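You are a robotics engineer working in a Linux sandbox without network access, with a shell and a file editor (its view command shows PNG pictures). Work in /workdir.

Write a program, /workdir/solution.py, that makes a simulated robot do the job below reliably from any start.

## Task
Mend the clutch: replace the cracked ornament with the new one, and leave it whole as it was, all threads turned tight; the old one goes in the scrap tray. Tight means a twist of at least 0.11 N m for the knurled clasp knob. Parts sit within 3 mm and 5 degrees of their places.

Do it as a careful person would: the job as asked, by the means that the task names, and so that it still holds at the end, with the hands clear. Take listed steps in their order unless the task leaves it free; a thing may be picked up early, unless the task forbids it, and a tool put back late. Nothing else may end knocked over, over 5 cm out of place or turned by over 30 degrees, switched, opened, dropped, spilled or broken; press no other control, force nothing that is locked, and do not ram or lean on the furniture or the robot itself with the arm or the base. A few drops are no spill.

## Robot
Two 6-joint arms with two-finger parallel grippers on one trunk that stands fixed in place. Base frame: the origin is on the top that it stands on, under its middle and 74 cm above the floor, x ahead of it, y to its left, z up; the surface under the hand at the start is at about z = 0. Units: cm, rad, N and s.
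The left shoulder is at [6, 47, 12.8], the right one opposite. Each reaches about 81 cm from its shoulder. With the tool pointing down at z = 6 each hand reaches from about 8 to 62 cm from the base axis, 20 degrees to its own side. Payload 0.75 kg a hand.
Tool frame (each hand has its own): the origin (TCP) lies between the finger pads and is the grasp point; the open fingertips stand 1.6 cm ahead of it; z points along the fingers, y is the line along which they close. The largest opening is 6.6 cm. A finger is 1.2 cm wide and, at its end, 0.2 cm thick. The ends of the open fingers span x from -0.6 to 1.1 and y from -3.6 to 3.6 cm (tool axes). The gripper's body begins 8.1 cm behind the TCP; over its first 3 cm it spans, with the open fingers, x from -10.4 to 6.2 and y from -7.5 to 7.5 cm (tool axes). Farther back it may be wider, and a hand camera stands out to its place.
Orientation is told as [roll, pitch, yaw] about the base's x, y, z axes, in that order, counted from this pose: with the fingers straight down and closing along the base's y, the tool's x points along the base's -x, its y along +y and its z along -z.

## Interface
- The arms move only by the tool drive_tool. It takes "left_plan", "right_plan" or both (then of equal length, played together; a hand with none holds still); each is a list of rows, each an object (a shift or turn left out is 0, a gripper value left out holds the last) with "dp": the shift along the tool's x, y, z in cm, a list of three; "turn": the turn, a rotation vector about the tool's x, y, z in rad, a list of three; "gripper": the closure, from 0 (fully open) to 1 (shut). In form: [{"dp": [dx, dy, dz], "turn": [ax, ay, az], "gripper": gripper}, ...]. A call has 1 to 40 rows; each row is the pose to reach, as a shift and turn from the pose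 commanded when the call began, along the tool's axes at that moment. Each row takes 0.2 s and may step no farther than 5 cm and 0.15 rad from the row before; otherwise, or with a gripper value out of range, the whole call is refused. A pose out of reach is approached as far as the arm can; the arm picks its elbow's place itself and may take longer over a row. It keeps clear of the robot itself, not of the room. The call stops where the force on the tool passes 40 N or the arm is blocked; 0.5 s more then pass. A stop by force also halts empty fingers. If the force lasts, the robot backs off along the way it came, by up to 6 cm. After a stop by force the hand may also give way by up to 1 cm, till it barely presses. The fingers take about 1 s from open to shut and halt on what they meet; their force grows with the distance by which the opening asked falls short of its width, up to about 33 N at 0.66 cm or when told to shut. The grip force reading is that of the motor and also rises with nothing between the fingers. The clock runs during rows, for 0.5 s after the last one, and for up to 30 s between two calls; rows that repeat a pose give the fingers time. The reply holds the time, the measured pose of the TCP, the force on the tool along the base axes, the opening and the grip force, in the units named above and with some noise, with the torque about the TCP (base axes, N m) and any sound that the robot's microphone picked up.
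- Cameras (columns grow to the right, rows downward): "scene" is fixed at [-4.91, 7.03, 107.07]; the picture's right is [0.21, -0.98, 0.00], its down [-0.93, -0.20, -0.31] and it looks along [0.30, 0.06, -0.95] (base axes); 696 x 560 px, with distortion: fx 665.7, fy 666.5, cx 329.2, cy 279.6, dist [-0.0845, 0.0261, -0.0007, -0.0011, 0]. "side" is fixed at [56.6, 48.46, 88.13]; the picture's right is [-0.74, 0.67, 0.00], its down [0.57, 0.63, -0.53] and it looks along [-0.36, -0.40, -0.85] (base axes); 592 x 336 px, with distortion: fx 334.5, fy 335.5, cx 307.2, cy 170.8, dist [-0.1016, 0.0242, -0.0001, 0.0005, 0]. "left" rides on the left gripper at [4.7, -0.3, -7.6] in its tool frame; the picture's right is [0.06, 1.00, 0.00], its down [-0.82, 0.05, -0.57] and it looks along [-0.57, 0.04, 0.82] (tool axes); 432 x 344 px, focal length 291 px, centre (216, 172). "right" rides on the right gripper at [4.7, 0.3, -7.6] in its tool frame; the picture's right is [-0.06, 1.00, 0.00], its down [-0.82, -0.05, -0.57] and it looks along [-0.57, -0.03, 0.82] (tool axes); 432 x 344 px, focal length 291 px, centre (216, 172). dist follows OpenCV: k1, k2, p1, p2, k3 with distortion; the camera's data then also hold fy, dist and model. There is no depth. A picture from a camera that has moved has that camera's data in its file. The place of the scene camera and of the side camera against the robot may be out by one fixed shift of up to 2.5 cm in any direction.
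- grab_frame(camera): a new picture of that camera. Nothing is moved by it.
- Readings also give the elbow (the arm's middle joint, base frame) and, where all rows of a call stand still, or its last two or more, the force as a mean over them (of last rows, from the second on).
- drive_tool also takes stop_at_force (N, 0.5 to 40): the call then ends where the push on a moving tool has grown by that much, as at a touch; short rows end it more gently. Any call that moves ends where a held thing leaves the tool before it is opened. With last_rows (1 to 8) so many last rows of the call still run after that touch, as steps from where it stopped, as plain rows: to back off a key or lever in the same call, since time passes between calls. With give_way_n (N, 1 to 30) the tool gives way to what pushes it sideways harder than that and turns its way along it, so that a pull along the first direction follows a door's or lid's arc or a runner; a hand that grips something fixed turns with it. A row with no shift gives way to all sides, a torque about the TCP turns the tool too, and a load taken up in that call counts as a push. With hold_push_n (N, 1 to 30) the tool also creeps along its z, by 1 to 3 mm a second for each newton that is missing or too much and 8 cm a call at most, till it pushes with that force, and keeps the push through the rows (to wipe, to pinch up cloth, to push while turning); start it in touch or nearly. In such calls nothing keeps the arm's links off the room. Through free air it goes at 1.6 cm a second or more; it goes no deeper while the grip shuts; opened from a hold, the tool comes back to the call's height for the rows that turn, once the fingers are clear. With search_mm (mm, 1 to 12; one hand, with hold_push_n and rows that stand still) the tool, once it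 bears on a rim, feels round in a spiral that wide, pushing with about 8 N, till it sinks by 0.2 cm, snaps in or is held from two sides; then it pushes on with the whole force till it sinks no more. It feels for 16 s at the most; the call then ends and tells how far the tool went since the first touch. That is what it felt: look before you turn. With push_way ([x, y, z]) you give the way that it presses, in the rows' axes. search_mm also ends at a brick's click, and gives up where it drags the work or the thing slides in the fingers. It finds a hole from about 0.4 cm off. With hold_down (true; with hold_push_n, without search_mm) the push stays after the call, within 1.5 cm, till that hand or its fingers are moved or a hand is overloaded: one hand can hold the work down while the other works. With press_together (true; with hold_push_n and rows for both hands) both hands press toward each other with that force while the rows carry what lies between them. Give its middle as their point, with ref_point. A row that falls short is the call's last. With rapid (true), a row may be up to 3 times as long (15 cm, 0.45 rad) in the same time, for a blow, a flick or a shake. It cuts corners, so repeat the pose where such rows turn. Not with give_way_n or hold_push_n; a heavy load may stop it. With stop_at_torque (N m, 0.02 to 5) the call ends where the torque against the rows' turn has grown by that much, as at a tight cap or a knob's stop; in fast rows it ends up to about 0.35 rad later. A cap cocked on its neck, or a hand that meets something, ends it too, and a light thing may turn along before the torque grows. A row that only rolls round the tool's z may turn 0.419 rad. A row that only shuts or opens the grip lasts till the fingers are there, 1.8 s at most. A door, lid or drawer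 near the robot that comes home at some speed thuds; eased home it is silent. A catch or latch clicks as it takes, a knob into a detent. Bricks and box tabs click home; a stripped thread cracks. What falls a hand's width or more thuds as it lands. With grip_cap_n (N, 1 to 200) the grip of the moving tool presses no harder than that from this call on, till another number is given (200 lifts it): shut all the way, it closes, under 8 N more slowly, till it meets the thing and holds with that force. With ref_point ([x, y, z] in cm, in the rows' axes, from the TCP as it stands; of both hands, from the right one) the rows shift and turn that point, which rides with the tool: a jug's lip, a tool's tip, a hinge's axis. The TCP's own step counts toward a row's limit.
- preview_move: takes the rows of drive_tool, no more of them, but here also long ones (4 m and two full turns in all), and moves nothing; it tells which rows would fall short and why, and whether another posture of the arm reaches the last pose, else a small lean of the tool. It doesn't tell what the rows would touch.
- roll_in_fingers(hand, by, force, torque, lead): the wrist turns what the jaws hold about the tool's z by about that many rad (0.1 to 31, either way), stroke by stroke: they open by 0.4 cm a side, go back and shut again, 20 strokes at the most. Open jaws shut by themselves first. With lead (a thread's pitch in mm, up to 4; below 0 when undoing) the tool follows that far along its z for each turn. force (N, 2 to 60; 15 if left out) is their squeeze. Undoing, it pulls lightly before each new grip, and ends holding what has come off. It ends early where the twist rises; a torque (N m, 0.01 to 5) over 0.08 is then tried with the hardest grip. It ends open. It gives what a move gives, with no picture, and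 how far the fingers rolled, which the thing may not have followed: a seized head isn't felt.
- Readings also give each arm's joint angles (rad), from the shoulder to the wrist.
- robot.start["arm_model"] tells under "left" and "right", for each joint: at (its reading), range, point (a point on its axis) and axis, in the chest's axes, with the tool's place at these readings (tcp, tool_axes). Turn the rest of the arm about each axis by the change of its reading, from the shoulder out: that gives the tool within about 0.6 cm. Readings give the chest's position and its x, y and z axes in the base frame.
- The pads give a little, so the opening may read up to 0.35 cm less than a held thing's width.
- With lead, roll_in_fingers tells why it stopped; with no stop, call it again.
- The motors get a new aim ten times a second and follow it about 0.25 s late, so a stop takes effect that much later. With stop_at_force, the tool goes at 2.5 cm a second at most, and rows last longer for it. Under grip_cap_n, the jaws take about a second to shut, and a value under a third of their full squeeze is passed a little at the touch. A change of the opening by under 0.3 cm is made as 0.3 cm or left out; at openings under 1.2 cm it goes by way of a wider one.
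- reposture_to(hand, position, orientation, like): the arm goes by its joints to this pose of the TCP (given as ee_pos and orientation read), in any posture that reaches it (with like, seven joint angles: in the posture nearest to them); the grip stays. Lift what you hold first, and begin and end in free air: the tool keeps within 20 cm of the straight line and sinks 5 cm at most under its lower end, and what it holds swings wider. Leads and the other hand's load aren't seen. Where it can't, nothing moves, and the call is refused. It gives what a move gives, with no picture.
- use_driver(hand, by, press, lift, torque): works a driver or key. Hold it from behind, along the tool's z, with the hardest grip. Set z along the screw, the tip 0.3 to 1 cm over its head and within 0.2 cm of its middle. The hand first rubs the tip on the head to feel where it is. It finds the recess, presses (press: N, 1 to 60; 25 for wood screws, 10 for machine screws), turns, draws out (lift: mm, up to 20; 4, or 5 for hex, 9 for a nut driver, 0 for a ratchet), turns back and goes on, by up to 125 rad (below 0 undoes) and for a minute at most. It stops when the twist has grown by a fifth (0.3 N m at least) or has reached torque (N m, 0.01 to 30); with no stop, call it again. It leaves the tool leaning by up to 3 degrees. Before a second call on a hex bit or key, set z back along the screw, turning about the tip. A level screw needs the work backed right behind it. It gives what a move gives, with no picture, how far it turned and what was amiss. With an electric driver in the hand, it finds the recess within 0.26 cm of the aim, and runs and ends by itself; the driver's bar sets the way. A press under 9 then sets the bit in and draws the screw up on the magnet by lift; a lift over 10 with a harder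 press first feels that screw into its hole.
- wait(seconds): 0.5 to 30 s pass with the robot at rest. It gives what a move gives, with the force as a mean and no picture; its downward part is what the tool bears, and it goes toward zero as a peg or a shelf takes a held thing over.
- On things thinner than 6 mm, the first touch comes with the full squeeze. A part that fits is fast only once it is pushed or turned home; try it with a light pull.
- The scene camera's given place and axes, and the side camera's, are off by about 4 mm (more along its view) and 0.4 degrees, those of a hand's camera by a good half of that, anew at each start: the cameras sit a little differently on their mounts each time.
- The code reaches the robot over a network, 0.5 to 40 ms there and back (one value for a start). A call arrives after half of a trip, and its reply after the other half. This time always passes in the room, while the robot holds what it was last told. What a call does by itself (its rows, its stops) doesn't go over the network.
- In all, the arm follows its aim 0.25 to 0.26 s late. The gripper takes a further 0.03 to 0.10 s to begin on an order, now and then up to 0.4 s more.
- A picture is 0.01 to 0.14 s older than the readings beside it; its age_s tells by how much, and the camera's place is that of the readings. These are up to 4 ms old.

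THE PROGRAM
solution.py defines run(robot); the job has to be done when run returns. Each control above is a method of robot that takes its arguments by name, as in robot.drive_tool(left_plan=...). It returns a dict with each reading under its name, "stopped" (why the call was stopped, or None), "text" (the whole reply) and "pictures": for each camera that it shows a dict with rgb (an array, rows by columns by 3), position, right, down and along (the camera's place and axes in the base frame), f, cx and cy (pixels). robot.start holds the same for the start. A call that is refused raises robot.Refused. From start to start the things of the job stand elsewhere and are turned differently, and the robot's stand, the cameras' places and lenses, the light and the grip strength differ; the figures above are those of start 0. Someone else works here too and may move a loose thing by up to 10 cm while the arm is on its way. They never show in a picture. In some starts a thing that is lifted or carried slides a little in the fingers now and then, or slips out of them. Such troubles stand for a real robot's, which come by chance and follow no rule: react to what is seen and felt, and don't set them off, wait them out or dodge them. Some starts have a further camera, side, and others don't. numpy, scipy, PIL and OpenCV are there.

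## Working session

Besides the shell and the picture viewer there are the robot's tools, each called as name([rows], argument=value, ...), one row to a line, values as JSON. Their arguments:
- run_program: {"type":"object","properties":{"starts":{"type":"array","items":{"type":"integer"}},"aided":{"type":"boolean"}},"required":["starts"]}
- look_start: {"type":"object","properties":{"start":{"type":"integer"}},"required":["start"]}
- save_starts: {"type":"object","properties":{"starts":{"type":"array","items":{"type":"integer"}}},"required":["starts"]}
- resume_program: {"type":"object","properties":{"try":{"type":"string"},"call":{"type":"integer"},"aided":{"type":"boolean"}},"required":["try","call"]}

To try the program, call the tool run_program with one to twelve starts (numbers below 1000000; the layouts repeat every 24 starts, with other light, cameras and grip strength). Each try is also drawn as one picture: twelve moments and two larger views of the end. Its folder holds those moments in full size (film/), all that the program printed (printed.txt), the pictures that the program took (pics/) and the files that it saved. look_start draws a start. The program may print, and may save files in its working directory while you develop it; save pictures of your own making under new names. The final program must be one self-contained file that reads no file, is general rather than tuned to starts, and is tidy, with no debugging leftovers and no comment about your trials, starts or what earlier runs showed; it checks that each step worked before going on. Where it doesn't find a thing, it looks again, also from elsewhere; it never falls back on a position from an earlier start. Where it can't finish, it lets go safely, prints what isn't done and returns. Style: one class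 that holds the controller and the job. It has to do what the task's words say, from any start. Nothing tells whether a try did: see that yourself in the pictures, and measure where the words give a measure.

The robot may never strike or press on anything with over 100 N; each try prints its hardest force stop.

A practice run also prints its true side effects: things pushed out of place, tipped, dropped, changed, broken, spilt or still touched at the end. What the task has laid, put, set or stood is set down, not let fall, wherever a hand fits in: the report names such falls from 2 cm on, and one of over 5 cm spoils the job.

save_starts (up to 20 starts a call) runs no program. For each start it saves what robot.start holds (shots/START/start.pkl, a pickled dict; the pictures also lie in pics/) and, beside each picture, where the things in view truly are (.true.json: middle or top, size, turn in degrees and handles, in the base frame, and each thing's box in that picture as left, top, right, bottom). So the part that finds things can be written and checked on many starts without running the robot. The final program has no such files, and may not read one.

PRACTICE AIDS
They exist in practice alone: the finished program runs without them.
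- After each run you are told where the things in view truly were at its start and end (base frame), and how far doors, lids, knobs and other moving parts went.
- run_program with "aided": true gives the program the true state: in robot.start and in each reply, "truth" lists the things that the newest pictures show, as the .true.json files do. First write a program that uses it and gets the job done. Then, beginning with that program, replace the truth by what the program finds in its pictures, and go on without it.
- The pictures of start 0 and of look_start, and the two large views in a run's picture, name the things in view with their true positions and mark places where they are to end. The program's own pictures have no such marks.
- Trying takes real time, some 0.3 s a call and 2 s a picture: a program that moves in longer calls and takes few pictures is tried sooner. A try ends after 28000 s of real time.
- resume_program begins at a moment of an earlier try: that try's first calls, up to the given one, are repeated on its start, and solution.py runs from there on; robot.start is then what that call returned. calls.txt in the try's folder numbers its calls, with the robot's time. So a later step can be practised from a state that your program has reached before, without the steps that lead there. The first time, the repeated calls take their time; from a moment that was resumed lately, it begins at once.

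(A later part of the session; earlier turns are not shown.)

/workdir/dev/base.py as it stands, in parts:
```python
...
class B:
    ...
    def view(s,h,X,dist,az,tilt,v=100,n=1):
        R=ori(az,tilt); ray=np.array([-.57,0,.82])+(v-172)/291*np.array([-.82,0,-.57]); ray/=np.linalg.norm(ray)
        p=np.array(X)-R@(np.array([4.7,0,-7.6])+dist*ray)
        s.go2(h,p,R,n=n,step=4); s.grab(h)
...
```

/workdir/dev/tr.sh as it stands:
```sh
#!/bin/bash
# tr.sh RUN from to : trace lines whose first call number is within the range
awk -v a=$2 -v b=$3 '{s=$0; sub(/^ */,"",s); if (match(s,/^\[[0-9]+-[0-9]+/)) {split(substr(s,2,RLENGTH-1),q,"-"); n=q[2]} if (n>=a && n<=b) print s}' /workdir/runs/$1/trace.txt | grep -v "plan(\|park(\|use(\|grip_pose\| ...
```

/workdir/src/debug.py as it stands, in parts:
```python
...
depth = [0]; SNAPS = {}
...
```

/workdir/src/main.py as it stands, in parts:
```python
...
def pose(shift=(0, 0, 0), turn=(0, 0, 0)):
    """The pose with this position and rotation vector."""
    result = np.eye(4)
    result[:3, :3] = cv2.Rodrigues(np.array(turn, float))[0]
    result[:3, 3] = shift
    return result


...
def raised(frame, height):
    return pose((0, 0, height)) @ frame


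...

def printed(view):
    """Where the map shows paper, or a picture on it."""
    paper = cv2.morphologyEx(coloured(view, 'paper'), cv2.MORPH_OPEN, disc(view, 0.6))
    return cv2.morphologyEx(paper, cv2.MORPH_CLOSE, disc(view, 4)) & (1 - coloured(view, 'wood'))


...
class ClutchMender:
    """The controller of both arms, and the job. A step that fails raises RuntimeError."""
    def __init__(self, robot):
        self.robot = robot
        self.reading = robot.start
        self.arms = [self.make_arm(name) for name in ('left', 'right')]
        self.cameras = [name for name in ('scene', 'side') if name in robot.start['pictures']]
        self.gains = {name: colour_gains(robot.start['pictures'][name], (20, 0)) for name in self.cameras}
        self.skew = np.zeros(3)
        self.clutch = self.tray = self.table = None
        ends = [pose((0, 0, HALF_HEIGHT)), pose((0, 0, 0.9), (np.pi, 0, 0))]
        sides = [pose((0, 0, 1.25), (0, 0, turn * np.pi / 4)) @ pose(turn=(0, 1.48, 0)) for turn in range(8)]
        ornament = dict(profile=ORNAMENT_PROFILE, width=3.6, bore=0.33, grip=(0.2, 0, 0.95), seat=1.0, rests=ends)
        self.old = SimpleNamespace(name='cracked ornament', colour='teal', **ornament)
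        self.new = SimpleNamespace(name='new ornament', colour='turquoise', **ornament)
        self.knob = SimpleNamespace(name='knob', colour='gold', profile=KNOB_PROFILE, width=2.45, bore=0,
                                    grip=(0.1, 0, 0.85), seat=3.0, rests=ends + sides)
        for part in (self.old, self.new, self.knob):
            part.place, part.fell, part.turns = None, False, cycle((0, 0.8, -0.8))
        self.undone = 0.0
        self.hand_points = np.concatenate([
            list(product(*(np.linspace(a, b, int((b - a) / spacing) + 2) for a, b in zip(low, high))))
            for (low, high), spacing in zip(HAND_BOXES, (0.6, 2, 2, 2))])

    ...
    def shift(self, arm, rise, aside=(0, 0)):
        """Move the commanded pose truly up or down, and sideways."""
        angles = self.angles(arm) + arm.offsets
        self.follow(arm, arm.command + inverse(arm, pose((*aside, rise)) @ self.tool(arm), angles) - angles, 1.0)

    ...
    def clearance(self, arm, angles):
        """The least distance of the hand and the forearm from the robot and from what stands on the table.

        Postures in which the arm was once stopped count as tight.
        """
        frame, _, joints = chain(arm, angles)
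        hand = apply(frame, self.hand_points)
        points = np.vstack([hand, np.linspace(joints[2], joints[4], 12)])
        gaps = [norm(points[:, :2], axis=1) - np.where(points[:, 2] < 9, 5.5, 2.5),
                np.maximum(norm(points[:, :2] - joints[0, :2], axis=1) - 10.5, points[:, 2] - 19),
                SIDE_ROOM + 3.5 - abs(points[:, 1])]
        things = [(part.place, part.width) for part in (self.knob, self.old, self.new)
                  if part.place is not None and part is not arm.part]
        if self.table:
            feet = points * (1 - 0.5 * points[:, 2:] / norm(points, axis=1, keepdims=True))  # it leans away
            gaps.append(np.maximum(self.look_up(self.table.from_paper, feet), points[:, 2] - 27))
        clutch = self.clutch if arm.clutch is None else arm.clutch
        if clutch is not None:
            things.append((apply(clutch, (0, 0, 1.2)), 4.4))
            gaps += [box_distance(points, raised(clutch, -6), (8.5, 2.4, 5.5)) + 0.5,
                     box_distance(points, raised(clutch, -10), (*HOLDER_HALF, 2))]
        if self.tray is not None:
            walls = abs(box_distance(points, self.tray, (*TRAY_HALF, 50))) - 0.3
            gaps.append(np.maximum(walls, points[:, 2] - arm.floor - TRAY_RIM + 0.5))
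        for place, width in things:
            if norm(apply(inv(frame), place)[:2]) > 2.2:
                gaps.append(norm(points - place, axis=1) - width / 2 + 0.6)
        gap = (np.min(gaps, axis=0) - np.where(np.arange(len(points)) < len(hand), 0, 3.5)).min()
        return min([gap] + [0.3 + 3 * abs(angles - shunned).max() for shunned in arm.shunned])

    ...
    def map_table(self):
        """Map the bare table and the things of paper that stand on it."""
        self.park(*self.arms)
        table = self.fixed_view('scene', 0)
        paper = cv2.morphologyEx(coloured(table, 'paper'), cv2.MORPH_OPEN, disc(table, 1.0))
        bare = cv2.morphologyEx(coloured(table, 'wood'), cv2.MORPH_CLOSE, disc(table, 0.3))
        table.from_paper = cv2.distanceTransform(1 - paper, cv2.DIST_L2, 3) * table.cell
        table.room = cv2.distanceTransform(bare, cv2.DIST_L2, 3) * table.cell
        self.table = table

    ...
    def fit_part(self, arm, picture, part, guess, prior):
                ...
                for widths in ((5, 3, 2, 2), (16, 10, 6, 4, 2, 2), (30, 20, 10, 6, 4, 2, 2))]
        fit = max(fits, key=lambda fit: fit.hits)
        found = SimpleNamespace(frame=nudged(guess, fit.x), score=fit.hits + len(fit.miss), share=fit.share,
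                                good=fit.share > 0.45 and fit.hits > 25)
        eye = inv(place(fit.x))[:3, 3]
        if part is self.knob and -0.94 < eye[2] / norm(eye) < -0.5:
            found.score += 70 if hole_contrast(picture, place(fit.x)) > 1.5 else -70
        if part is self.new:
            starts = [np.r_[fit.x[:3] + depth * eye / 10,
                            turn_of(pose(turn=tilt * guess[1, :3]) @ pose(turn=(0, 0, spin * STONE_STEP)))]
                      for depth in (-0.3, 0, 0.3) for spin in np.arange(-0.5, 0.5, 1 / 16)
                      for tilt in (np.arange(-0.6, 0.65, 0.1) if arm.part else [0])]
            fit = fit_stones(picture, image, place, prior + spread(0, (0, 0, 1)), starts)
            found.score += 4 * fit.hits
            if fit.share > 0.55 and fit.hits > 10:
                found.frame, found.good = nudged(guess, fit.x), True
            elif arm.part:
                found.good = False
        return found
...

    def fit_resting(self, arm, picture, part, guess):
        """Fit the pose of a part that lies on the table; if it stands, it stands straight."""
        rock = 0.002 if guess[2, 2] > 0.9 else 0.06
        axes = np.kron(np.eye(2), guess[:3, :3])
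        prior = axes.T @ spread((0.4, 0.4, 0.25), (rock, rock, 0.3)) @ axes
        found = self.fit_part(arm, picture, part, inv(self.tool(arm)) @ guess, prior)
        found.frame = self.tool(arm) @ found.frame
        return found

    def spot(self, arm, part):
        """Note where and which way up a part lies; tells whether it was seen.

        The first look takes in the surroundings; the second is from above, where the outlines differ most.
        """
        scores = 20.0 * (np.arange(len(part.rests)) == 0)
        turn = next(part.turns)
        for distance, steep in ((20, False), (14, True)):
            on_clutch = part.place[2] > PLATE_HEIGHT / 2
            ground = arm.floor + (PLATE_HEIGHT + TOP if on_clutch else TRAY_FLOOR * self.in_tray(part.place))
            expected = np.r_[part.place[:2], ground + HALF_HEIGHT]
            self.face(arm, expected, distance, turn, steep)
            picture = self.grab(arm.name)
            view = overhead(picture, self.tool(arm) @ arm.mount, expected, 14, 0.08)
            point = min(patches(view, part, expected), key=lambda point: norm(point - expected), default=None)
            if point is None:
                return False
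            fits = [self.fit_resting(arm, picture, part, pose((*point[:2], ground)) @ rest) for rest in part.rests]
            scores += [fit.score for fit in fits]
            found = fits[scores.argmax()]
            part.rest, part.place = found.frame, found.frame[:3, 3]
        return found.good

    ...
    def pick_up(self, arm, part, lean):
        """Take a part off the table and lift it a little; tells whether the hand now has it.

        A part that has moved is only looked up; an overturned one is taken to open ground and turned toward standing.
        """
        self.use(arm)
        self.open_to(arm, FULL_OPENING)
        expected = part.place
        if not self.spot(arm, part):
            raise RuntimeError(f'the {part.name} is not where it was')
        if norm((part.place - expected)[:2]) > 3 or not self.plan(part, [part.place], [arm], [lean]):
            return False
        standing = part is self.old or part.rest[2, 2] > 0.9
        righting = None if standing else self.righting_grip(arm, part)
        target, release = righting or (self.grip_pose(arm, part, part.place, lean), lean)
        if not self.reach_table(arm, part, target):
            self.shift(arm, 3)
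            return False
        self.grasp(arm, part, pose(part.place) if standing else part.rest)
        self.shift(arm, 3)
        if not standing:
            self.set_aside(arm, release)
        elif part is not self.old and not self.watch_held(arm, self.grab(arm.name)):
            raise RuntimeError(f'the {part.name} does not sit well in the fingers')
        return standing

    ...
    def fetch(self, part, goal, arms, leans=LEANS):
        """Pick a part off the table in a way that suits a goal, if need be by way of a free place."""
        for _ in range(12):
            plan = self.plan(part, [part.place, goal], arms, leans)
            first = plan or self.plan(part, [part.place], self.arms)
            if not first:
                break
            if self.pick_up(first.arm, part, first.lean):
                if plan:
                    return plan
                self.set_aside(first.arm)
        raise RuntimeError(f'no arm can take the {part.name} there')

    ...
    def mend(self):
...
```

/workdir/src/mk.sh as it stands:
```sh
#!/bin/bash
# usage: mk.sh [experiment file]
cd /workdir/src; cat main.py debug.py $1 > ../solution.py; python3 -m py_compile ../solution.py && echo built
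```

View /tmp/m1.png

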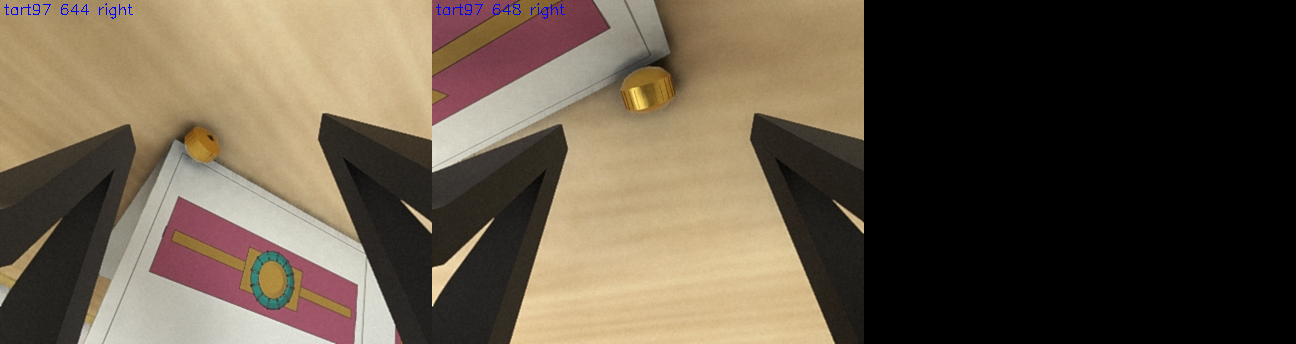

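View /tmp/m2.png

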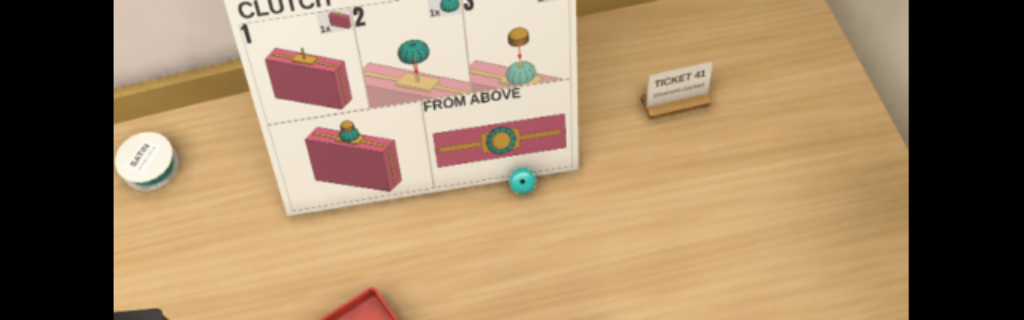

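```bash
cd /workdir; dev/tr.sh 038_start102 520 720 200 | grep -v "centre(\|grasp(\|open_to" | tail -40; cat dev/t1.py | head -30
```

```text
[633-633 t805] stroke(right,0.60) -> True rel [-0.21  0.06  3.02] tilt 0.1 TRUE [0. 0. 3.] tilt 0 yaw 19.0 cl [24.0, 0.0, 8.0] 0 undone 1.3 tw 0.24 open 2.41 F [1.7, 5.1, 1.4] M [-0.1, 0.09, 0.24]
[634-634 t806] stroke(right,0.55) -> True rel [-0.16  0.03  3.02] tilt 0.3 TRUE [0. 0. 3.] tilt 0 yaw 19.0 cl [24.0, 0.0, 8.0] 0 undone 1.2 tw 0.14 open 2.38 F [-0.9, -4.4, 0.8] M [0.07, -0.13, 0.14]
[635-635 t807] stroke(right,0.50) -> True rel [-0.17 -0.06  3.04] tilt 0.5 TRUE [0. 0. 3.] tilt 0 yaw 19.0 cl [23.9, -0.1, 8.0] 0 undone 1.2 tw 0.10 open 2.35 F [-2.8, -10.3, -0.2] M [0.14, -0.09, 0.1
[636-636 t807] stroke(right,0.45) -> True rel [-0.21 -0.01  3.05] tilt 0.6 TRUE [0. 0. 3.] tilt 0 yaw 19.0 cl [23.9, -0.1, 8.0] 0 undone 1.1 tw 0.08 open 2.32 F [1.2, 0.9, 0.1] M [-0.13, 0.04, 0.08]
[618-636 t807] tighten(right) -> 0.11
[637-641 t812] regrip(right,2.60)
!! 642 drive_tool stopped in row 3 (right hand): the torque grew by the amount asked; the commanded pose is now the measured one []
[642-642 t813] stroke(right,-2.60,0.14) -> False rel [ 0.1  -0.04  2.98] tilt 0.1 TRUE [0. 0. 3.] tilt 0 yaw 20.0 cl [24.0, -0.1, 8.0] 0 undone 1.0 tw -0.28 open 2.35 F [2.5, 4.6, 1.0] M [-0.02, 0.1, 
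[651-655 t824] regrip(right,0.70,0.30)
[656-656 t825] stroke(right,0.65) -> True rel [-0.2   0.02  2.95] tilt 0.2 TRUE [0. 0. 3.] tilt 0 yaw 19.0 cl [24.0, 0.0, 8.0] 0 undone 1.0 tw 0.23 open 2.41 F [2.4, 3.8, 3.9] M [-0.14, 0.0, 0.23]
[657-657 t826] stroke(right,0.60) -> True rel [-0.22  0.02  2.95] tilt 0.3 TRUE [0. 0. 3.] tilt 0 yaw 18.0 cl [24.0, -0.1, 8.0] 0 undone 0.9 tw 0.18 open 2.38 F [-2.6, -5.7, 0.6] M [0.16, -0.08, 0.18]
[658-658 t826] stroke(right,0.55) -> True rel [-0.22  0.06  2.95] tilt 0.3 TRUE [0. 0. 3.] tilt 0 yaw 18.0 cl [24.0, -0.1, 8.0] 0 undone 0.9 tw 0.15 open 2.38 F [2.1, 2.6, 2.2] M [-0.18, 0.0, 0.15]
[659-659 t827] stroke(right,0.50) -> True rel [-0.26 -0.02  2.95] tilt 0.6 TRUE [0. 0. 3.] tilt 0 yaw 19.0 cl [23.9, -0.1, 8.0] 0 undone 0.8 tw 0.12 open 2.35 F [-0.3, -2.8, -0.9] M [-0.05, 0.0, 0.12]
[660-660 t828] stroke(right,0.45) -> True rel [-0.25  0.05  2.95] tilt 0.6 TRUE [0. 0. 3.] tilt 0 yaw 19.0 cl [23.9, -0.1, 8.0] 0 undone 0.8 tw 0.08 open 2.32 F [2.6, 5.4, 2.7] M [-0.08, 0.11, 0.08]
[643-660 t828] tighten(right) -> 0.12
[661-665 t833] regrip(right,2.60)
!! 666 drive_tool stopped in row 3 (right hand): the torque grew by the amount asked; the commanded pose is now the measured one []
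[666-666 t834] stroke(right,-2.60,0.14) -> False rel [ 0.14 -0.01  3.01] tilt 0.1 TRUE [0. 0. 3.] tilt 0 yaw 19.0 cl [24.0, -0.1, 8.0] 0 undone 0.7 tw -0.30 open 2.35 F [0.7, 3.1, 0.9] M [-0.08, 0.02,
[675-680 t845] regrip(right,0.70,0.30)
[681-681 t846] stroke(right,0.65) -> True rel [-0.08 -0.07  3.01] tilt 0.3 TRUE [0. 0. 3.] tilt 0 yaw 18.0 cl [24.0, 0.0, 8.0] 0 undone 0.7 tw 0.24 open 2.41 F [2.4, 4.1, 1.6] M [-0.09, 0.03, 0.24]
[682-682 t847] stroke(right,0.60) -> True rel [-0.15 -0.05  3.01] tilt 0.3 TRUE [0. 0. 3.] tilt 0 yaw 18.0 cl [24.0, 0.0, 8.0] 0 undone 0.6 tw 0.21 open 2.41 F [0.6, -2.6, 0.2] M [-0.07, 0.0, 0.21]
[683-683 t848] stroke(right,0.55) -> True rel [-0.14 -0.02  3.01] tilt 0.4 TRUE [0. 0. 3.] tilt 0 yaw 18.0 cl [24.0, 0.0, 8.0] 0 undone 0.6 tw 0.16 open 2.38 F [-0.6, -4.2, 0.1] M [0.12, -0.14, 0.16]
[684-684 t848] stroke(right,0.50) -> True rel [-0.15 -0.12  3.01] tilt 0.6 TRUE [0. 0. 3.] tilt 0 yaw 18.0 cl [24.0, -0.1, 8.0] 0 undone 0.5 tw 0.12 open 2.35 F [0.1, -2.5, -0.4] M [-0.11, -0.02, 0.12
[667-684 t848] tighten(right) -> 0.16
[685-689 t854] regrip(right,2.60)
!! 690 drive_tool stopped in row 2 (right hand): the torque grew by the amount asked; the commanded pose is now the measured one []
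[690-690 t855] stroke(right,-2.60,0.14) -> False rel [-0.   -0.21  3.  ] tilt 0.6 TRUE [0. 0. 3.] tilt 0 yaw 12.0 cl [24.0, -0.1, 8.0] 0 undone 0.5 tw -0.31 open 2.26 F [1.1, 3.1, 0.2] M [-0.19, 0.0, 
[701-706 t867] slide(right,[0.30,0,0.85],T[24.73 -0.22 15.33]z[-0.6  0.2],0,0.20) -> True
[699-707 t868] regrip(right,0.70,0.30)
[708-708 t868] stroke(right,0.65) -> True rel [0.03 0.07 2.95] tilt 0.2 TRUE [0. 0. 3.] tilt 1 yaw 9.0 cl [24.1, 0.1, 8.0] 1 undone 0.4 tw 0.31 open 2.38 F [-1.2, -2.6, -0.5] M [-0.03, 0.01, 0.31]
[709-709 t869] stroke(right,0.60) -> True rel [0.03 0.12 3.01] tilt 0.3 TRUE [0. 0. 3.] tilt 1 yaw 6.0 cl [24.1, 0.1, 8.0] 1 undone 0.4 tw 0.35 open 2.38 F [1.4, 2.6, 2.7] M [-0.11, -0.06, 0.35]
[691-709 t869] tighten(right) -> 0.26
[566-709 t869] screw_home(right)
[714-713 t874] watch_clutch(right,..,True) -> True hits 112 share 0.98 clutch T[24.65 -0.23 12.29]z[0.7 0.2]
[712-713 t874] height_on_stud(right,knob) -> 0.01 hits 112 share 0.98
[409-713 t874] put_knob_on(True)
[714-717 t880] let_go()
The clutch is mended.
[1-717 t880] mend()
real 761 cpu 62 sim 880.1
import sys,re,glob
for d in sys.argv[1:]:
    L=open(f'/workdir/runs/{d}/trace.txt').read().splitlines()
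    print(d); cur=[]; 
    idx=[i for i,l in enumerate(L) if 'tighten(' in l]
    for i in idx:
        j=i-1; rows=[]
        while 'grasp(' not in L[j]: j-=1
        k=j-1
        while 'stroke(' not in L[k]: k-=1
        def f(l):
            m=re.search(r'yaw (\S+) cl \[.*?\] (\d+)',l); u=re.search(r'undone (\S+) tw (\S+) open (\S+)',l); r=re.search(r' rel \[(.*?)\]',l)
            return (m.group(1)[:-2] if m else '?'),u.group(2),u.group(3),(r.group(1) if r else '')
        print('  stop',f(L[k])[:3],'grasp',f(L[j]))
        print('    ',' '.join(f'{f(l)[0]}:{f(l)[1]}' for l in L[j+1:i] if 'stroke(' in l),'=>',L[i].split('->')[1])
```

```bash
cd /workdir; cat src/debug.py; ls src; head -40 src/e5.py 2>/dev/null
```

```text
# ================================================================ development wrapper
import pickle, sys, time, traceback
import builtins
TRACE = open('trace.txt', 'w')
def tr(*a): builtins.print(*a, file=TRACE, flush=True)
def print(*a): builtins.print(*a); tr(*a)
np.set_printoptions(precision=2, suppress=True, linewidth=200)
class Spy:
    def __init__(s, robot): s.r = robot; s.start = robot.start; s.Refused = robot.Refused; s.log = [('start', {}, robot.start)]; s.truth = {}; s.note(robot.start); s.t = 0
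    def note(s, rep):
        for t in rep.get('truth', []):
            if 'centre' in t: s.truth[t['name']] = t
        s.t = rep.get('time', getattr(s, 't', 0))
    def __getattr__(s, name):
        def call(**k):
            rep = getattr(s.r, name)(**k); s.log.append((name, k, rep)); s.note(rep)
            if rep.get('stopped') or any('reach' in key or 'sound' in key or 'hear' in key for key in rep): (tr if 'torque grew' in str(rep.get('stopped')) else print)('      !!', len(s.log) - 1 - s.__dict__.get('extra', 0), name, rep.get('stopped'), [(key[:60], rep[key]) for key in rep if 'reach' in key or 'sound' in key or 'hear' in key])
            return rep
        return call
def brief(v):
    if isinstance(v, SimpleNamespace):
        if hasattr(v, 'name'): return v.name
        return '{' + ' '.join(f'{k}={brief(x)}' for k, x in vars(v).items() if k not in ('covariance', 'tints', 'points', 'x')) + '}'
    if isinstance(v, np.ndarray): return f'T{v[:3, 3]}z{np.degrees(v[:2, 2]).round(1)}' if v.shape == (4, 4) else str(v) if v.size < 8 else '..'
    if isinstance(v, dict): return '..'
    if isinstance(v, (list, tuple)): return '[' + ','.join(brief(x) for x in v) + ']'
    if isinstance(v, (float, np.floating)): return f'{v:.2f}'
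    return '..' if callable(v) else str(v)
FITS = []
_fit = fit_edges; _fs = fit_stones
def fit_edges(*a, **k):
    f = _fit(*a, **k); FITS.append(f); return f
def fit_stones(*a, **k):
    f = _fs(*a, **k); FITS[:] = [f]; return f
QUIET = set('fit_resting angles tool opening grab holds drive follow move shift clearance look_up choose_yaw broadside aloft seat make_arm fit_clutch adopt fit_part views steer open_to twist load ease foot nearest in_tray roll fixed_view hand_view'.split())
depth = [0]; SNAPS = {}
def trace(name, fn):
    def w(self, *a, **k):
        n = len(self.robot.log); depth[0] += 1; del FITS[:]; out = 'RAISED'
        arm = a[0] if a and hasattr(a[0], 'mount') else None
        if name.startswith(('watch', 'spot', 'stays', 'first')) and arm is not None: self.robot.log.append(('state', {'name': name}, {'state': pickle.dumps(arm), 'args': brief(a[1:])})); self.robot.extra = getattr(self.robot, '__dict__').get('extra', 0) + 1
        n -= self.robot.__dict__.get('extra', 0) - (1 if name.startswith(('watch', 'spot', 'stays', 'first')) and arm is not None else 0)
        if depth[0] <= 4 and n - 1 not in SNAPS: SNAPS[n - 1] = pickle.dumps({k: v for k, v in vars(self).items() if k not in ('robot', 'table')} | {'reading': {k: v for k, v in self.reading.items() if k != 'pictures'}})
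        try:
            out = fn(self, *a, **k); return out
        finally:
            depth[0] -= 1; s = ''; r = self.reading; T = self.robot.truth
            if name.startswith(('watch', 'spot', 'stays', 'first', 'height')) and FITS:
                f = max(FITS, key=lambda f: f.hits); s += f' hits {f.hits:.0f} share {f.share:.2f}'
            if name in ('watch_clutch', 'first_sight') and arm.clutch is not None: s += f' clutch {brief(arm.clutch)} sd {np.sqrt(np.diag(arm.doubt))[12:15]}'
            if name in ('spot', 'stays') and out is True:
                tn = {'knob': 'knurled clasp knob', 'new ornament': 'ornament'}.get(a[1].name, a[1].name); s += f' rest {a[1].place} axis {a[1].rest[:3, 2]}' + (f' TRUE {T[tn]["centre"]} tilt {T[tn]["tilt"]}' if tn in T else '')
            if name == 'calibrate': s += f' dq {np.degrees(arm.offsets)} floor {arm.floor:.2f}'
            if name in ('watch_held', 'watch_clutch', 'slide', 'stroke', 'grasp', 'centre') and arm.part and arm.clutch is not None:
                rel = inv(arm.clutch) @ self.tool(arm) @ arm.held
                if name == 'watch_held': s += f' held {brief(arm.held)}'
                tn = {'knob': 'knurled clasp knob', 'new ornament': 'ornament'}.get(arm.part.name, arm.part.name)
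                if norm(rel[:2, 3]) < 3:
                    s += f' rel {(self.tool(arm) @ arm.held - arm.clutch)[:3, 3]} tilt {np.degrees(np.arccos(min(rel[2, 2], 1))):.1f}'
                    if tn in T and 'box clutch' in T and 'truth' in r: s += f' TRUE {np.array(T[tn]["centre"]) - T["box clutch"]["centre"] - (0, 0, 4.1)} tilt {T[tn]["tilt"]} yaw {T[tn]["yaw"]} cl {T["box clutch"]["centre"]} {T["box clutch"]["tilt"]}'
                elif tn in T and 'truth' in r: s += f' TRUE {T[tn]["centre"]} tilt {T[tn]["tilt"]}'
            if name in ('stroke', 'grasp'): s += f' undone {self.undone:.1f} tw {self.twist(arm):.2f} open {self.opening(arm)} F {r[arm.name + "_contact_force"]} M {r[arm.name + "_moment"]}'
            if name == 'settle': s += f' miss {(self.tool(arm) - a[1])[:3, 3]} {np.degrees(turn_of(inv(a[1]) @ self.tool(arm)))}'
            m = len(self.robot.log) - self.robot.__dict__.get('extra', 0)
            if out == 'RAISED' if isinstance(out, str) else name != 'centre' or sys._getframe(1).f_code.co_name != 'slide': (print if name == 'tighten' else tr)(f'{"  " * depth[0]}[{n}-{m - 1} t{self.robot.t:.0f}] {name}({",".join(brief(x) for x in a)}) -> {brief(out)}{s}')
    return w
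for _n, _f in list(vars(ClutchMender).items()):
    if callable(_f) and not _n.startswith('_') and _n not in QUIET: setattr(ClutchMender, _n, trace(_n, _f))
def run(robot):
    spy = Spy(robot); t = time.time(); job = None
    try:
        if 'RESUME' in globals():
            job = ClutchMender.__new__(ClutchMender); job.robot = spy; vars(job).update(pickle.load(open(f'/workdir/runs/{RESUME[0]}/job.pkl', 'rb')))
            if len(RESUME) > 1: vars(job).update(pickle.loads(pickle.load(open(f'/workdir/runs/{RESUME[0]}/snaps.pkl', 'rb'))[RESUME[1]]))
            fresh = ClutchMender(SimpleNamespace(start=pickle.load(open(f'/workdir/runs/{RESUME[0]}/log.pkl', 'rb'))[0][2])); spy.log[0] = ('start', {}, fresh.reading)
            for key in ('old', 'new', 'knob'): vars(getattr(job, key)).update({k: v for k, v in vars(getattr(fresh, key)).items() if k != 'place'})
        else: job = ClutchMender(spy)
        (experiment if 'experiment' in globals() else ClutchMender.mend)(job)
    except Exception: tr(traceback.format_exc()); builtins.print("CRASH", traceback.format_exc()[-400:])
    print('real', round(time.time() - t), 'cpu', round(time.process_time()), 'sim', spy.t)
    pickle.dump(SNAPS, open('snaps.pkl', 'wb')); pickle.dump(spy.log, open('log.pkl', 'wb'))
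    if job: pickle.dump({k: v for k, v in vars(job).items() if k != 'robot'}, open('job.pkl', 'wb'))
a_prims.py
debug.py
e0.py
e1.py
e2.py
e3.py
e4.py
e5.py
e6.py
e7.py
main.py
main_v1.py
main_v10.py
main_v2.py
main_v3.py
main_v4.py
main_v5.py
main_v6.py
main_v7.py
main_v8.py
main_v9.py
mk.sh

RESUME = ('025_start31', 81)
def experiment(job):
    arm = job.arms[0]; knob = job.knob
    for trial in range(3):
        job.reach_stud(arm, knob, 0, THREAD_LENGTH)
        job.regrip(arm, arm.command[5])
        came = job.lift_off(arm)
        print('plain pull', came)
        if not came:
            job.stroke(arm, arm.command[5] - 1.5, 0.2)
            job.stroke(arm, arm.command[5] + 2.5, 0.2, stop_at_torque=0.1)
            came = job.lift_off(arm)
            print('in and out', came)
        if came:
            job.offer(arm, 0.0 if abs(job.tool(arm)[0, 0] + 1) < 1 else np.pi, 0)
        job.open_to(arm, FULL_OPENING); job.shift(arm, 4)
```

```bash
cd /workdir; cp src/main.py src/main_v11.py; cat > /tmp/ed.py <<'EOF'
p='/workdir/src/main.py'
s=open(p).read()
def rep(a,b):
    global s
    assert s.count(a)==1,(s.count(a),a)
    s=s.replace(a,b)
rep('''        self.undone = 0.0
        self.hand_points''','''        self.undone = self.leeway = 0.0
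        self.hand_points''')
rep('''        Postures in which the arm was once stopped count as tight.
''','''        The fingertips are granted the present leeway. Postures in which the arm was once stopped count as tight.
''')
rep('''        gap = (np.min(gaps, axis=0) - np.where(np.arange(len(points)) < len(hand), 0, 3.5)).min()
''','''        gap = (np.min(gaps, axis=0) + np.r_[self.leeway * (self.hand_points[:, 2] >= 0), np.full(12, -3.5)]).min()
''')
rep('''        table.from_paper = cv2.distanceTransform(1 - paper, cv2.DIST_L2, 3) * table.cell
        table.room = cv2.distanceTransform(bare, cv2.DIST_L2, 3) * table.cell
''','''        table.from_paper, table.room = depth(table, 1 - paper) - depth(table, paper), depth(table, bare)
''')
rep('''def printed(view):''','''def depth(view, mask):
    """How far inside a mask each cell of the map lies."""
    return cv2.distanceTransform(mask, cv2.DIST_L2, 3) * view.cell


def printed(view):''')
rep('''            starts = [np.r_[fit.x[:3] + depth * eye / 10,''','''            starts = [np.r_[fit.x[:3] + nearer * eye / 10,''')
rep('''                      for depth in (-0.3, 0, 0.3) for spin''','''                      for nearer in (-0.3, 0, 0.3) for spin''')
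rep('''        for _ in range(12):
            plan = self.plan(part, [part.place, goal], arms, leans)
            first = plan or self.plan(part, [part.place], self.arms)
            if not first:
                break
            if self.pick_up(first.arm, part, first.lean):
''','''        self.leeway = 0.0
        for _ in range(14):
            plan = self.plan(part, [part.place, goal], arms, leans)
            first = plan or self.plan(part, [part.place], self.arms)
            if not first:  # it may have rolled against something
                self.leeway += 0.5
                if self.leeway > 1.5:
                    break
            elif self.pick_up(first.arm, part, first.lean):
''')
rep('''        self.shift(arm, 3)
        if not standing:
''','''        self.shift(arm, 3)
        self.leeway = 0.0
        if not standing:
''')
rep('''    def fit_resting(self, arm, picture, part, guess):
        """Fit the pose of a part that lies on the table; if it stands, it stands straight."""
        rock = 0.002 if guess[2, 2] > 0.9 else 0.06
''','''    def fit_resting(self, arm, picture, part, guess, leaning=False):
        """Fit the pose of a part that lies on the table; if it stands and leans on nothing, it stands straight."""
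        rock = 0.4 if leaning else 0.002 if guess[2, 2] > 0.9 else 0.06
''')
rep('''            fits = [self.fit_resting(arm, picture, part, pose((*point[:2], ground)) @ rest) for rest in part.rests]
            scores += [fit.score for fit in fits]
            found = fits[scores.argmax()]
''','''            guesses = [pose((*point[:2], ground)) @ rest for rest in part.rests]
            fits = [self.fit_resting(arm, picture, part, guess) for guess in guesses]
            scores += [fit.score for fit in fits]
            found = fits[scores.argmax()]
            if steep and not found.good:
                found = self.fit_resting(arm, picture, part, raised(guesses[scores.argmax()], 0.3), True)
''')
open(p,'w').write(s)
EOF
python3 /tmp/ed.py; awk 'length>120' src/main.py; grep -n "depth" src/debug.py | head -3
cat > src/e8.py <<'EOF'

RESUME = ('RUNNAME',)
def experiment(job):
    job.leeway = 0.0
    job.table.from_paper = job.table.from_paper - depth(job.table, np.uint8(job.table.from_paper == 0))
    names = ['survey', 'take_knob_off', 'scrap_old_ornament', 'fit_new_ornament', 'put_knob_on']
    for name in names[:FIRST]: setattr(job, name, lambda again: None)
    step = getattr(job, names[FIRST]); setattr(job, names[FIRST], lambda again: step(True))
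    getattr(job, ('knob', 'knob', 'old', 'new', 'knob')[FIRST]).fell = True
    job.mend()
EOF
sed -i 's/\bdepth\b\(\[0\]\| = \[0\]\)/LEVEL\1/g' src/debug.py; grep -n "LEVEL\|depth" src/debug.py | cut -c1-80
sed 's/RUNNAME/038_start97/; s/FIRST/4/g' src/e8.py > src/e9.py; src/mk.sh e9.py; tail -3 runs/038_start97/calls.txt;  tail -3 runs/038_start100/calls.txt
```

```text
38:depth = [0]; SNAPS = {}
41:        n = len(self.robot.log); depth[0] += 1; del FITS[:]; out = 'RAISED'
45:        if depth[0] <= 4 and n - 1 not in SNAPS: SNAPS[n - 1] = pickle.dumps({k: v for k, v in vars(self).items() if k not in ('robot', 'table')} | {'reading': {k: v for k, v in self.reading.items() if k != 'pictures'}})
38:LEVEL = [0]; SNAPS = {}
41:        n = len(self.robot.log); LEVEL[0] += 1; del FITS[:]; out = 'RAISED'
45:        if LEVEL[0] <= 4 and n - 1 not in SNAPS: SNAPS[n - 1] = pickle.dumps(
49:            LEVEL[0] -= 1; s = ''; r = self.reading; T = self.robot.truth
67:            if out == 'RAISED' if isinstance(out, str) else name != 'centre' 
built
653 951.4 s drive_tool
654 952.1 s drive_tool
655 952.8 s drive_tool
389 529.7 s drive_tool
390 530.5 s drive_tool
391 531.2 s drive_tool
```

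resume_program(try="038_start97", call=655, aided=true)

```text
start 97: the program crashed; ended at 953 s after 0 calls; force stops 0; side effects: none; picture: runs/039_start97/film.png
truly, at the start (base frame, cm): ornament middle [25.2, -13.5, 1.0], turned -37.0 degrees; knurled clasp knob middle [14.0, 5.0, 15.1], turned -90.0 degrees; cracked ornament middle [14.0, 5.0, 13.1], turned -90.0 degrees; scrap tray top [22.6, 26.1, 0.4], turned -96.0 degrees; leaflet middle [47.4, 16.2, 13.3], turned -76.0 degrees; scrap tray middle [22.6, 26.1, 1.3], turned -96.0 degrees; ribbon reel middle [60.8, 50.0, 1.3], turned -40.0 degrees; repair ticket middle [50.4, -28.0, 3.1], turned -90.0 degrees; thread spool middle [62.0, 61.0, 2.8], turned -90.0 degrees
truly, at the end (base frame, cm): ornament middle [13.9, 5.0, 13.1], turned 0.0 degrees; knurled clasp knob middle [42.0, -5.1, 1.2], turned 95.0 degrees; cracked ornament middle [22.7, 25.7, 1.4], turned -122.0 degrees; scrap tray top [22.6, 26.2, 0.4], turned -96.0 degrees; scrap tray middle [22.6, 26.2, 1.3], turned -96.0 degrees; repair ticket middle [50.4, -28.0, 3.1], turned -90.0 degrees; leaflet middle [47.5, 16.2, 13.3], turned -76.0 degrees; ribbon reel middle [60.8, 50.0, 1.3], turned -40.0 degrees; thread spool middle [62.0, 61.0, 2.8], turned -90.0 degrees
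CRASH ems() if k not in ('robot', 'table')} | {'reading': {k: v for k, v in self.reading.items() if k != 'pictures'}})
                                                            ~~~~~~~~~~~~^^^^^^^^^^^^^^^^^^^^^^^^^^^^^^^^^^^^^^^^^^^^^^^^^^^^^^^^^^^^^^^^^^^^^^^^^^^^^^^^^^^^^^^^^^^^^^^^^^^^^^^^^^^^^^^^^^^^^^^^^^^^^^^^^^^^^^^^^^^^^^^^
AttributeError: Can't get local object 'experiment.<locals>.<lambda>'

real 0 cpu 1 sim 0
Traceback (most recent call last):
  File "solution.py", line 1593, in run
    if job: pickle.dump({k: v for k, v in vars(job).items() if k != 'robot'}, open('job.pkl', 'wb'))
            ~~~~~~~~~~~^^^^^^^^^^^^^^^^^^^^^^^^^^^^^^^^^^^^^^^^^^^^^^^^^^^^^^^^^^^^^^^^^^^^^^^^^^^^^
AttributeError: Can't get local object 'experiment.<locals>.<lambda>'
```

```bash
cd /workdir; cat > src/e8.py <<'EOF'

RESUME = ('RUNNAME',)
def experiment(job):
    job.leeway = 0.0
    job.table.from_paper = job.table.from_paper - depth(job.table, np.uint8(job.table.from_paper == 0))
    names = ['survey', 'take_knob_off', 'scrap_old_ornament', 'fit_new_ornament', 'put_knob_on']
    step = getattr(ClutchMender, names[FIRST])
    for name in names[:FIRST]:
        if name != 'take_knob_off': setattr(ClutchMender, name, lambda self, again: None)
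    if FIRST > 1:
        off = ClutchMender.take_knob_off; count = [0]
        def skip(self, again):
            count[0] += 1
            if count[0] > 1: off(self, again)
        ClutchMender.take_knob_off = skip
    setattr(ClutchMender, names[FIRST], lambda self, again: step(self, True))
    getattr(job, ('knob', 'knob', 'old', 'new', 'knob')[FIRST]).fell = True
    job.mend()
EOF
sed 's/RUNNAME/038_start97/; s/FIRST/4/g' src/e8.py > src/e9.py; src/mk.sh e9.py
```

```text
built
```

resume_program(try="038_start97", call=655, aided=true)

```text
start 97: the program ran to its end; ended at 1225 s after 185 calls; force stops 0; side effects: none; picture: runs/040_start97/film.png
truly, at the start (base frame, cm): ornament middle [25.2, -13.5, 1.0], turned -37.0 degrees; knurled clasp knob middle [14.0, 5.0, 15.1], turned -90.0 degrees; cracked ornament middle [14.0, 5.0, 13.1], turned -90.0 degrees; scrap tray top [22.6, 26.1, 0.4], turned -96.0 degrees; leaflet middle [47.4, 16.2, 13.3], turned -76.0 degrees; scrap tray middle [22.6, 26.1, 1.3], turned -96.0 degrees; ribbon reel middle [60.8, 50.0, 1.3], turned -40.0 degrees; repair ticket middle [50.4, -28.0, 3.1], turned -90.0 degrees; thread spool middle [62.0, 61.0, 2.8], turned -90.0 degrees
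truly, at the end (base frame, cm): ornament middle [14.0, 5.1, 13.1], turned 0.0 degrees; knurled clasp knob middle [14.0, 5.1, 15.1], turned -146.0 degrees; cracked ornament middle [22.7, 25.7, 1.4], turned -122.0 degrees; scrap tray top [22.6, 26.2, 0.4], turned -96.0 degrees; scrap tray middle [22.6, 26.2, 1.3], turned -96.0 degrees; repair ticket middle [50.4, -28.0, 3.1], turned -90.0 degrees; leaflet middle [47.5, 16.2, 13.3], turned -76.0 degrees; ribbon reel middle [60.8, 50.0, 1.3], turned -40.0 degrees; thread spool middle [62.0, 61.0, 2.8], turned -90.0 degrees
      [165-178 t1214] tighten(left) -> 0.26
The clutch is mended.
real 215 cpu 20 sim 1224.7
```

```bash
cd /workdir; dev/tr.sh 040_start97 0 100 210 | grep -v "centre(\|watch_clutch\|settle" | head -40; sed 's/RUNNAME/038_start100/; s/FIRST/3/g' src/e8.py > src/e9.py; src/mk.sh e9.py
```

```text
[1-4 t959] height_on_stud(left,knob) hits 177 share 0.98
[7-7 t963] search(knob,1.00,[42.02 -5.73  1.43],..) -> [41.22 -5.74  1.  ]
[5-7 t963] find(knob)
[9-15 t979] spot(right,knob) -> True hits 57 share 0.71 rest [42.02 -5.66  1.54] axis [ 1.    0.01 -0.04] TRUE [42.0, -5.1, 1.2] tilt 90
[8-15 t979] pick_up(right,knob,0.45) -> False
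[17-24 t998] spot(right,knob) -> True hits 61 share 0.76 rest [42.05 -5.67  1.23] axis [1.   0.06 0.02] TRUE [42.0, -5.1, 1.2] tilt 90
[16-24 t998] pick_up(right,knob,0.45) -> False
[26-31 t1015] spot(right,knob) -> True hits 60 share 0.75 rest [42.11 -5.7   1.56] axis [ 1.    0.03 -0.03] TRUE [42.0, -5.1, 1.2] tilt 90
[32-31 t1015] righting_grip(right,knob) -> [T[41.17 -5.73  2.47]z[11.9  0.4],-0.78]
[34-34 t1019] stays(right,knob) -> True hits 62 share 0.78 rest [42.01 -5.59  1.44] axis [ 0.99  0.06 -0.16] TRUE [42.0, -5.1, 1.2] tilt 90
[39-42 t1025] slide(right,[0.72 0.   1.09],T[42.01 -5.59  1.44]z[0. 0.],0,0.12,0.40) -> True
[43-43 t1025] stays(right,knob) -> True hits 66 share 0.82 rest [42.13 -5.73  1.56] axis [ 0.98  0.06 -0.18] TRUE [42.0, -5.1, 1.2] tilt 90
[32-43 t1025] reach_table(right,knob,T[41.17 -5.73  2.47]z[11.9  0.4]) -> True
[44-44 t1027] grasp(right,knob,T[42.13 -5.73  1.56]z[56.3  3.3]) TRUE [42.0, -4.9, 1.2] tilt 89 undone 42.1 tw 0.00 open 2.21 F [0.4, 1.2, 3.7] M [-0.05, 0.03, -0.01]
[46-45 t1028] free_spot(right,knob,-0.78,12) -> [27.92  5.58  1.52]
[46-51 t1043] hover(right,[27.92  5.58  1.52],-0.78)
[52-64 t1053] slide(right,[0.96 0.19 0.89],T[27.92  5.58  1.52]z[0. 0.],-1.50,0.40,0.40) -> False TRUE [27.5, 6.0, 1.3] tilt 55
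[52-67 t1057] put_down(right,[27.92  5.58  1.52])
[46-67 t1057] set_aside(right,-0.78)
[25-67 t1057] pick_up(right,knob,0.45) -> False
[72-78 t1076] spot(left,knob) -> True hits 74 share 0.93 rest [27.56  4.26  1.35] axis [-0.  0.  1.] TRUE [28.4, 4.8, 1.0] tilt 0
[81-81 t1078] stays(left,knob) -> True hits 64 share 0.80 rest [27.58  4.24  1.58] axis [-0.  0.  1.] TRUE [28.4, 4.8, 1.0] tilt 0
[86-93 t1087] slide(left,[0.1  0.   0.85],T[27.58  4.24  1.58]z[0. 0.],0,0.12,0.40) -> True
[94-94 t1087] stays(left,knob) -> True hits 61 share 0.76 rest [27.62  4.13  1.61] axis [0. 0. 1.] TRUE [28.4, 4.8, 1.0] tilt 0
[79-94 t1087] reach_table(left,knob,T[27.61  4.17  2.2 ]z[ 0. -0.]) -> True
[95-95 t1089] grasp(left,knob,T[27.62  4.13  1.61]z[0. 0.]) TRUE [28.4, 4.7, 1.0] tilt 0 undone 42.1 tw 0.06 open 2.38 F [1.0, -3.9, 4.4] M [0.19, 0.01, 0.06]
[98-97 t1090] watch_held(left,..) -> True hits 45 share 0.87 held T[0.1  0.03 0.75]z[0.7 0. ] TRUE [28.1, 5.3, 2.6] tilt 2
[68-97 t1090] pick_up(left,knob,0) -> True
[8-97 t1090] fetch(knob,[13.23  4.74 15.8 ],[left],[0]) -> {arm=left lean=0 yaws=[-1.08,0.10]}
built
```

resume_program(try="038_start100", call=391, aided=true)

```text
start 100: the program ran to its end; ended at 971 s after 322 calls; force stops 0; side effects: none; picture: runs/041_start100/film.png
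truly, at the start (base frame, cm): ornament middle [43.3, -4.9, 1.0], turned -160.0 degrees; knurled clasp knob middle [24.0, 5.0, 15.1], turned -90.0 degrees; cracked ornament middle [24.0, 5.0, 13.1], turned -90.0 degrees; scrap tray top [35.0, 27.1, 0.4], turned -70.0 degrees; box clutch middle [24.0, 5.0, 8.0], turned -90.0 degrees; scrap tray middle [35.0, 27.1, 1.3], turned -70.0 degrees; leaflet middle [64.4, 10.0, 13.3], turned -95.0 degrees
truly, at the end (base frame, cm): ornament middle [23.9, 5.1, 13.1], turned -29.0 degrees; knurled clasp knob middle [23.9, 5.1, 15.1], turned 148.0 degrees; cracked ornament middle [34.8, 26.8, 1.4], turned 66.0 degrees; scrap tray top [35.0, 27.1, 0.4], turned -70.0 degrees; scrap tray middle [35.0, 27.1, 1.3], turned -70.0 degrees
      [288-315 t961] tighten(left) -> 0.23
The clutch is mended.
real 332 cpu 39 sim 971.1
```

```bash
cd /workdir; cp src/main.py src/main_v12.py; src/mk.sh
```

```text
built
```

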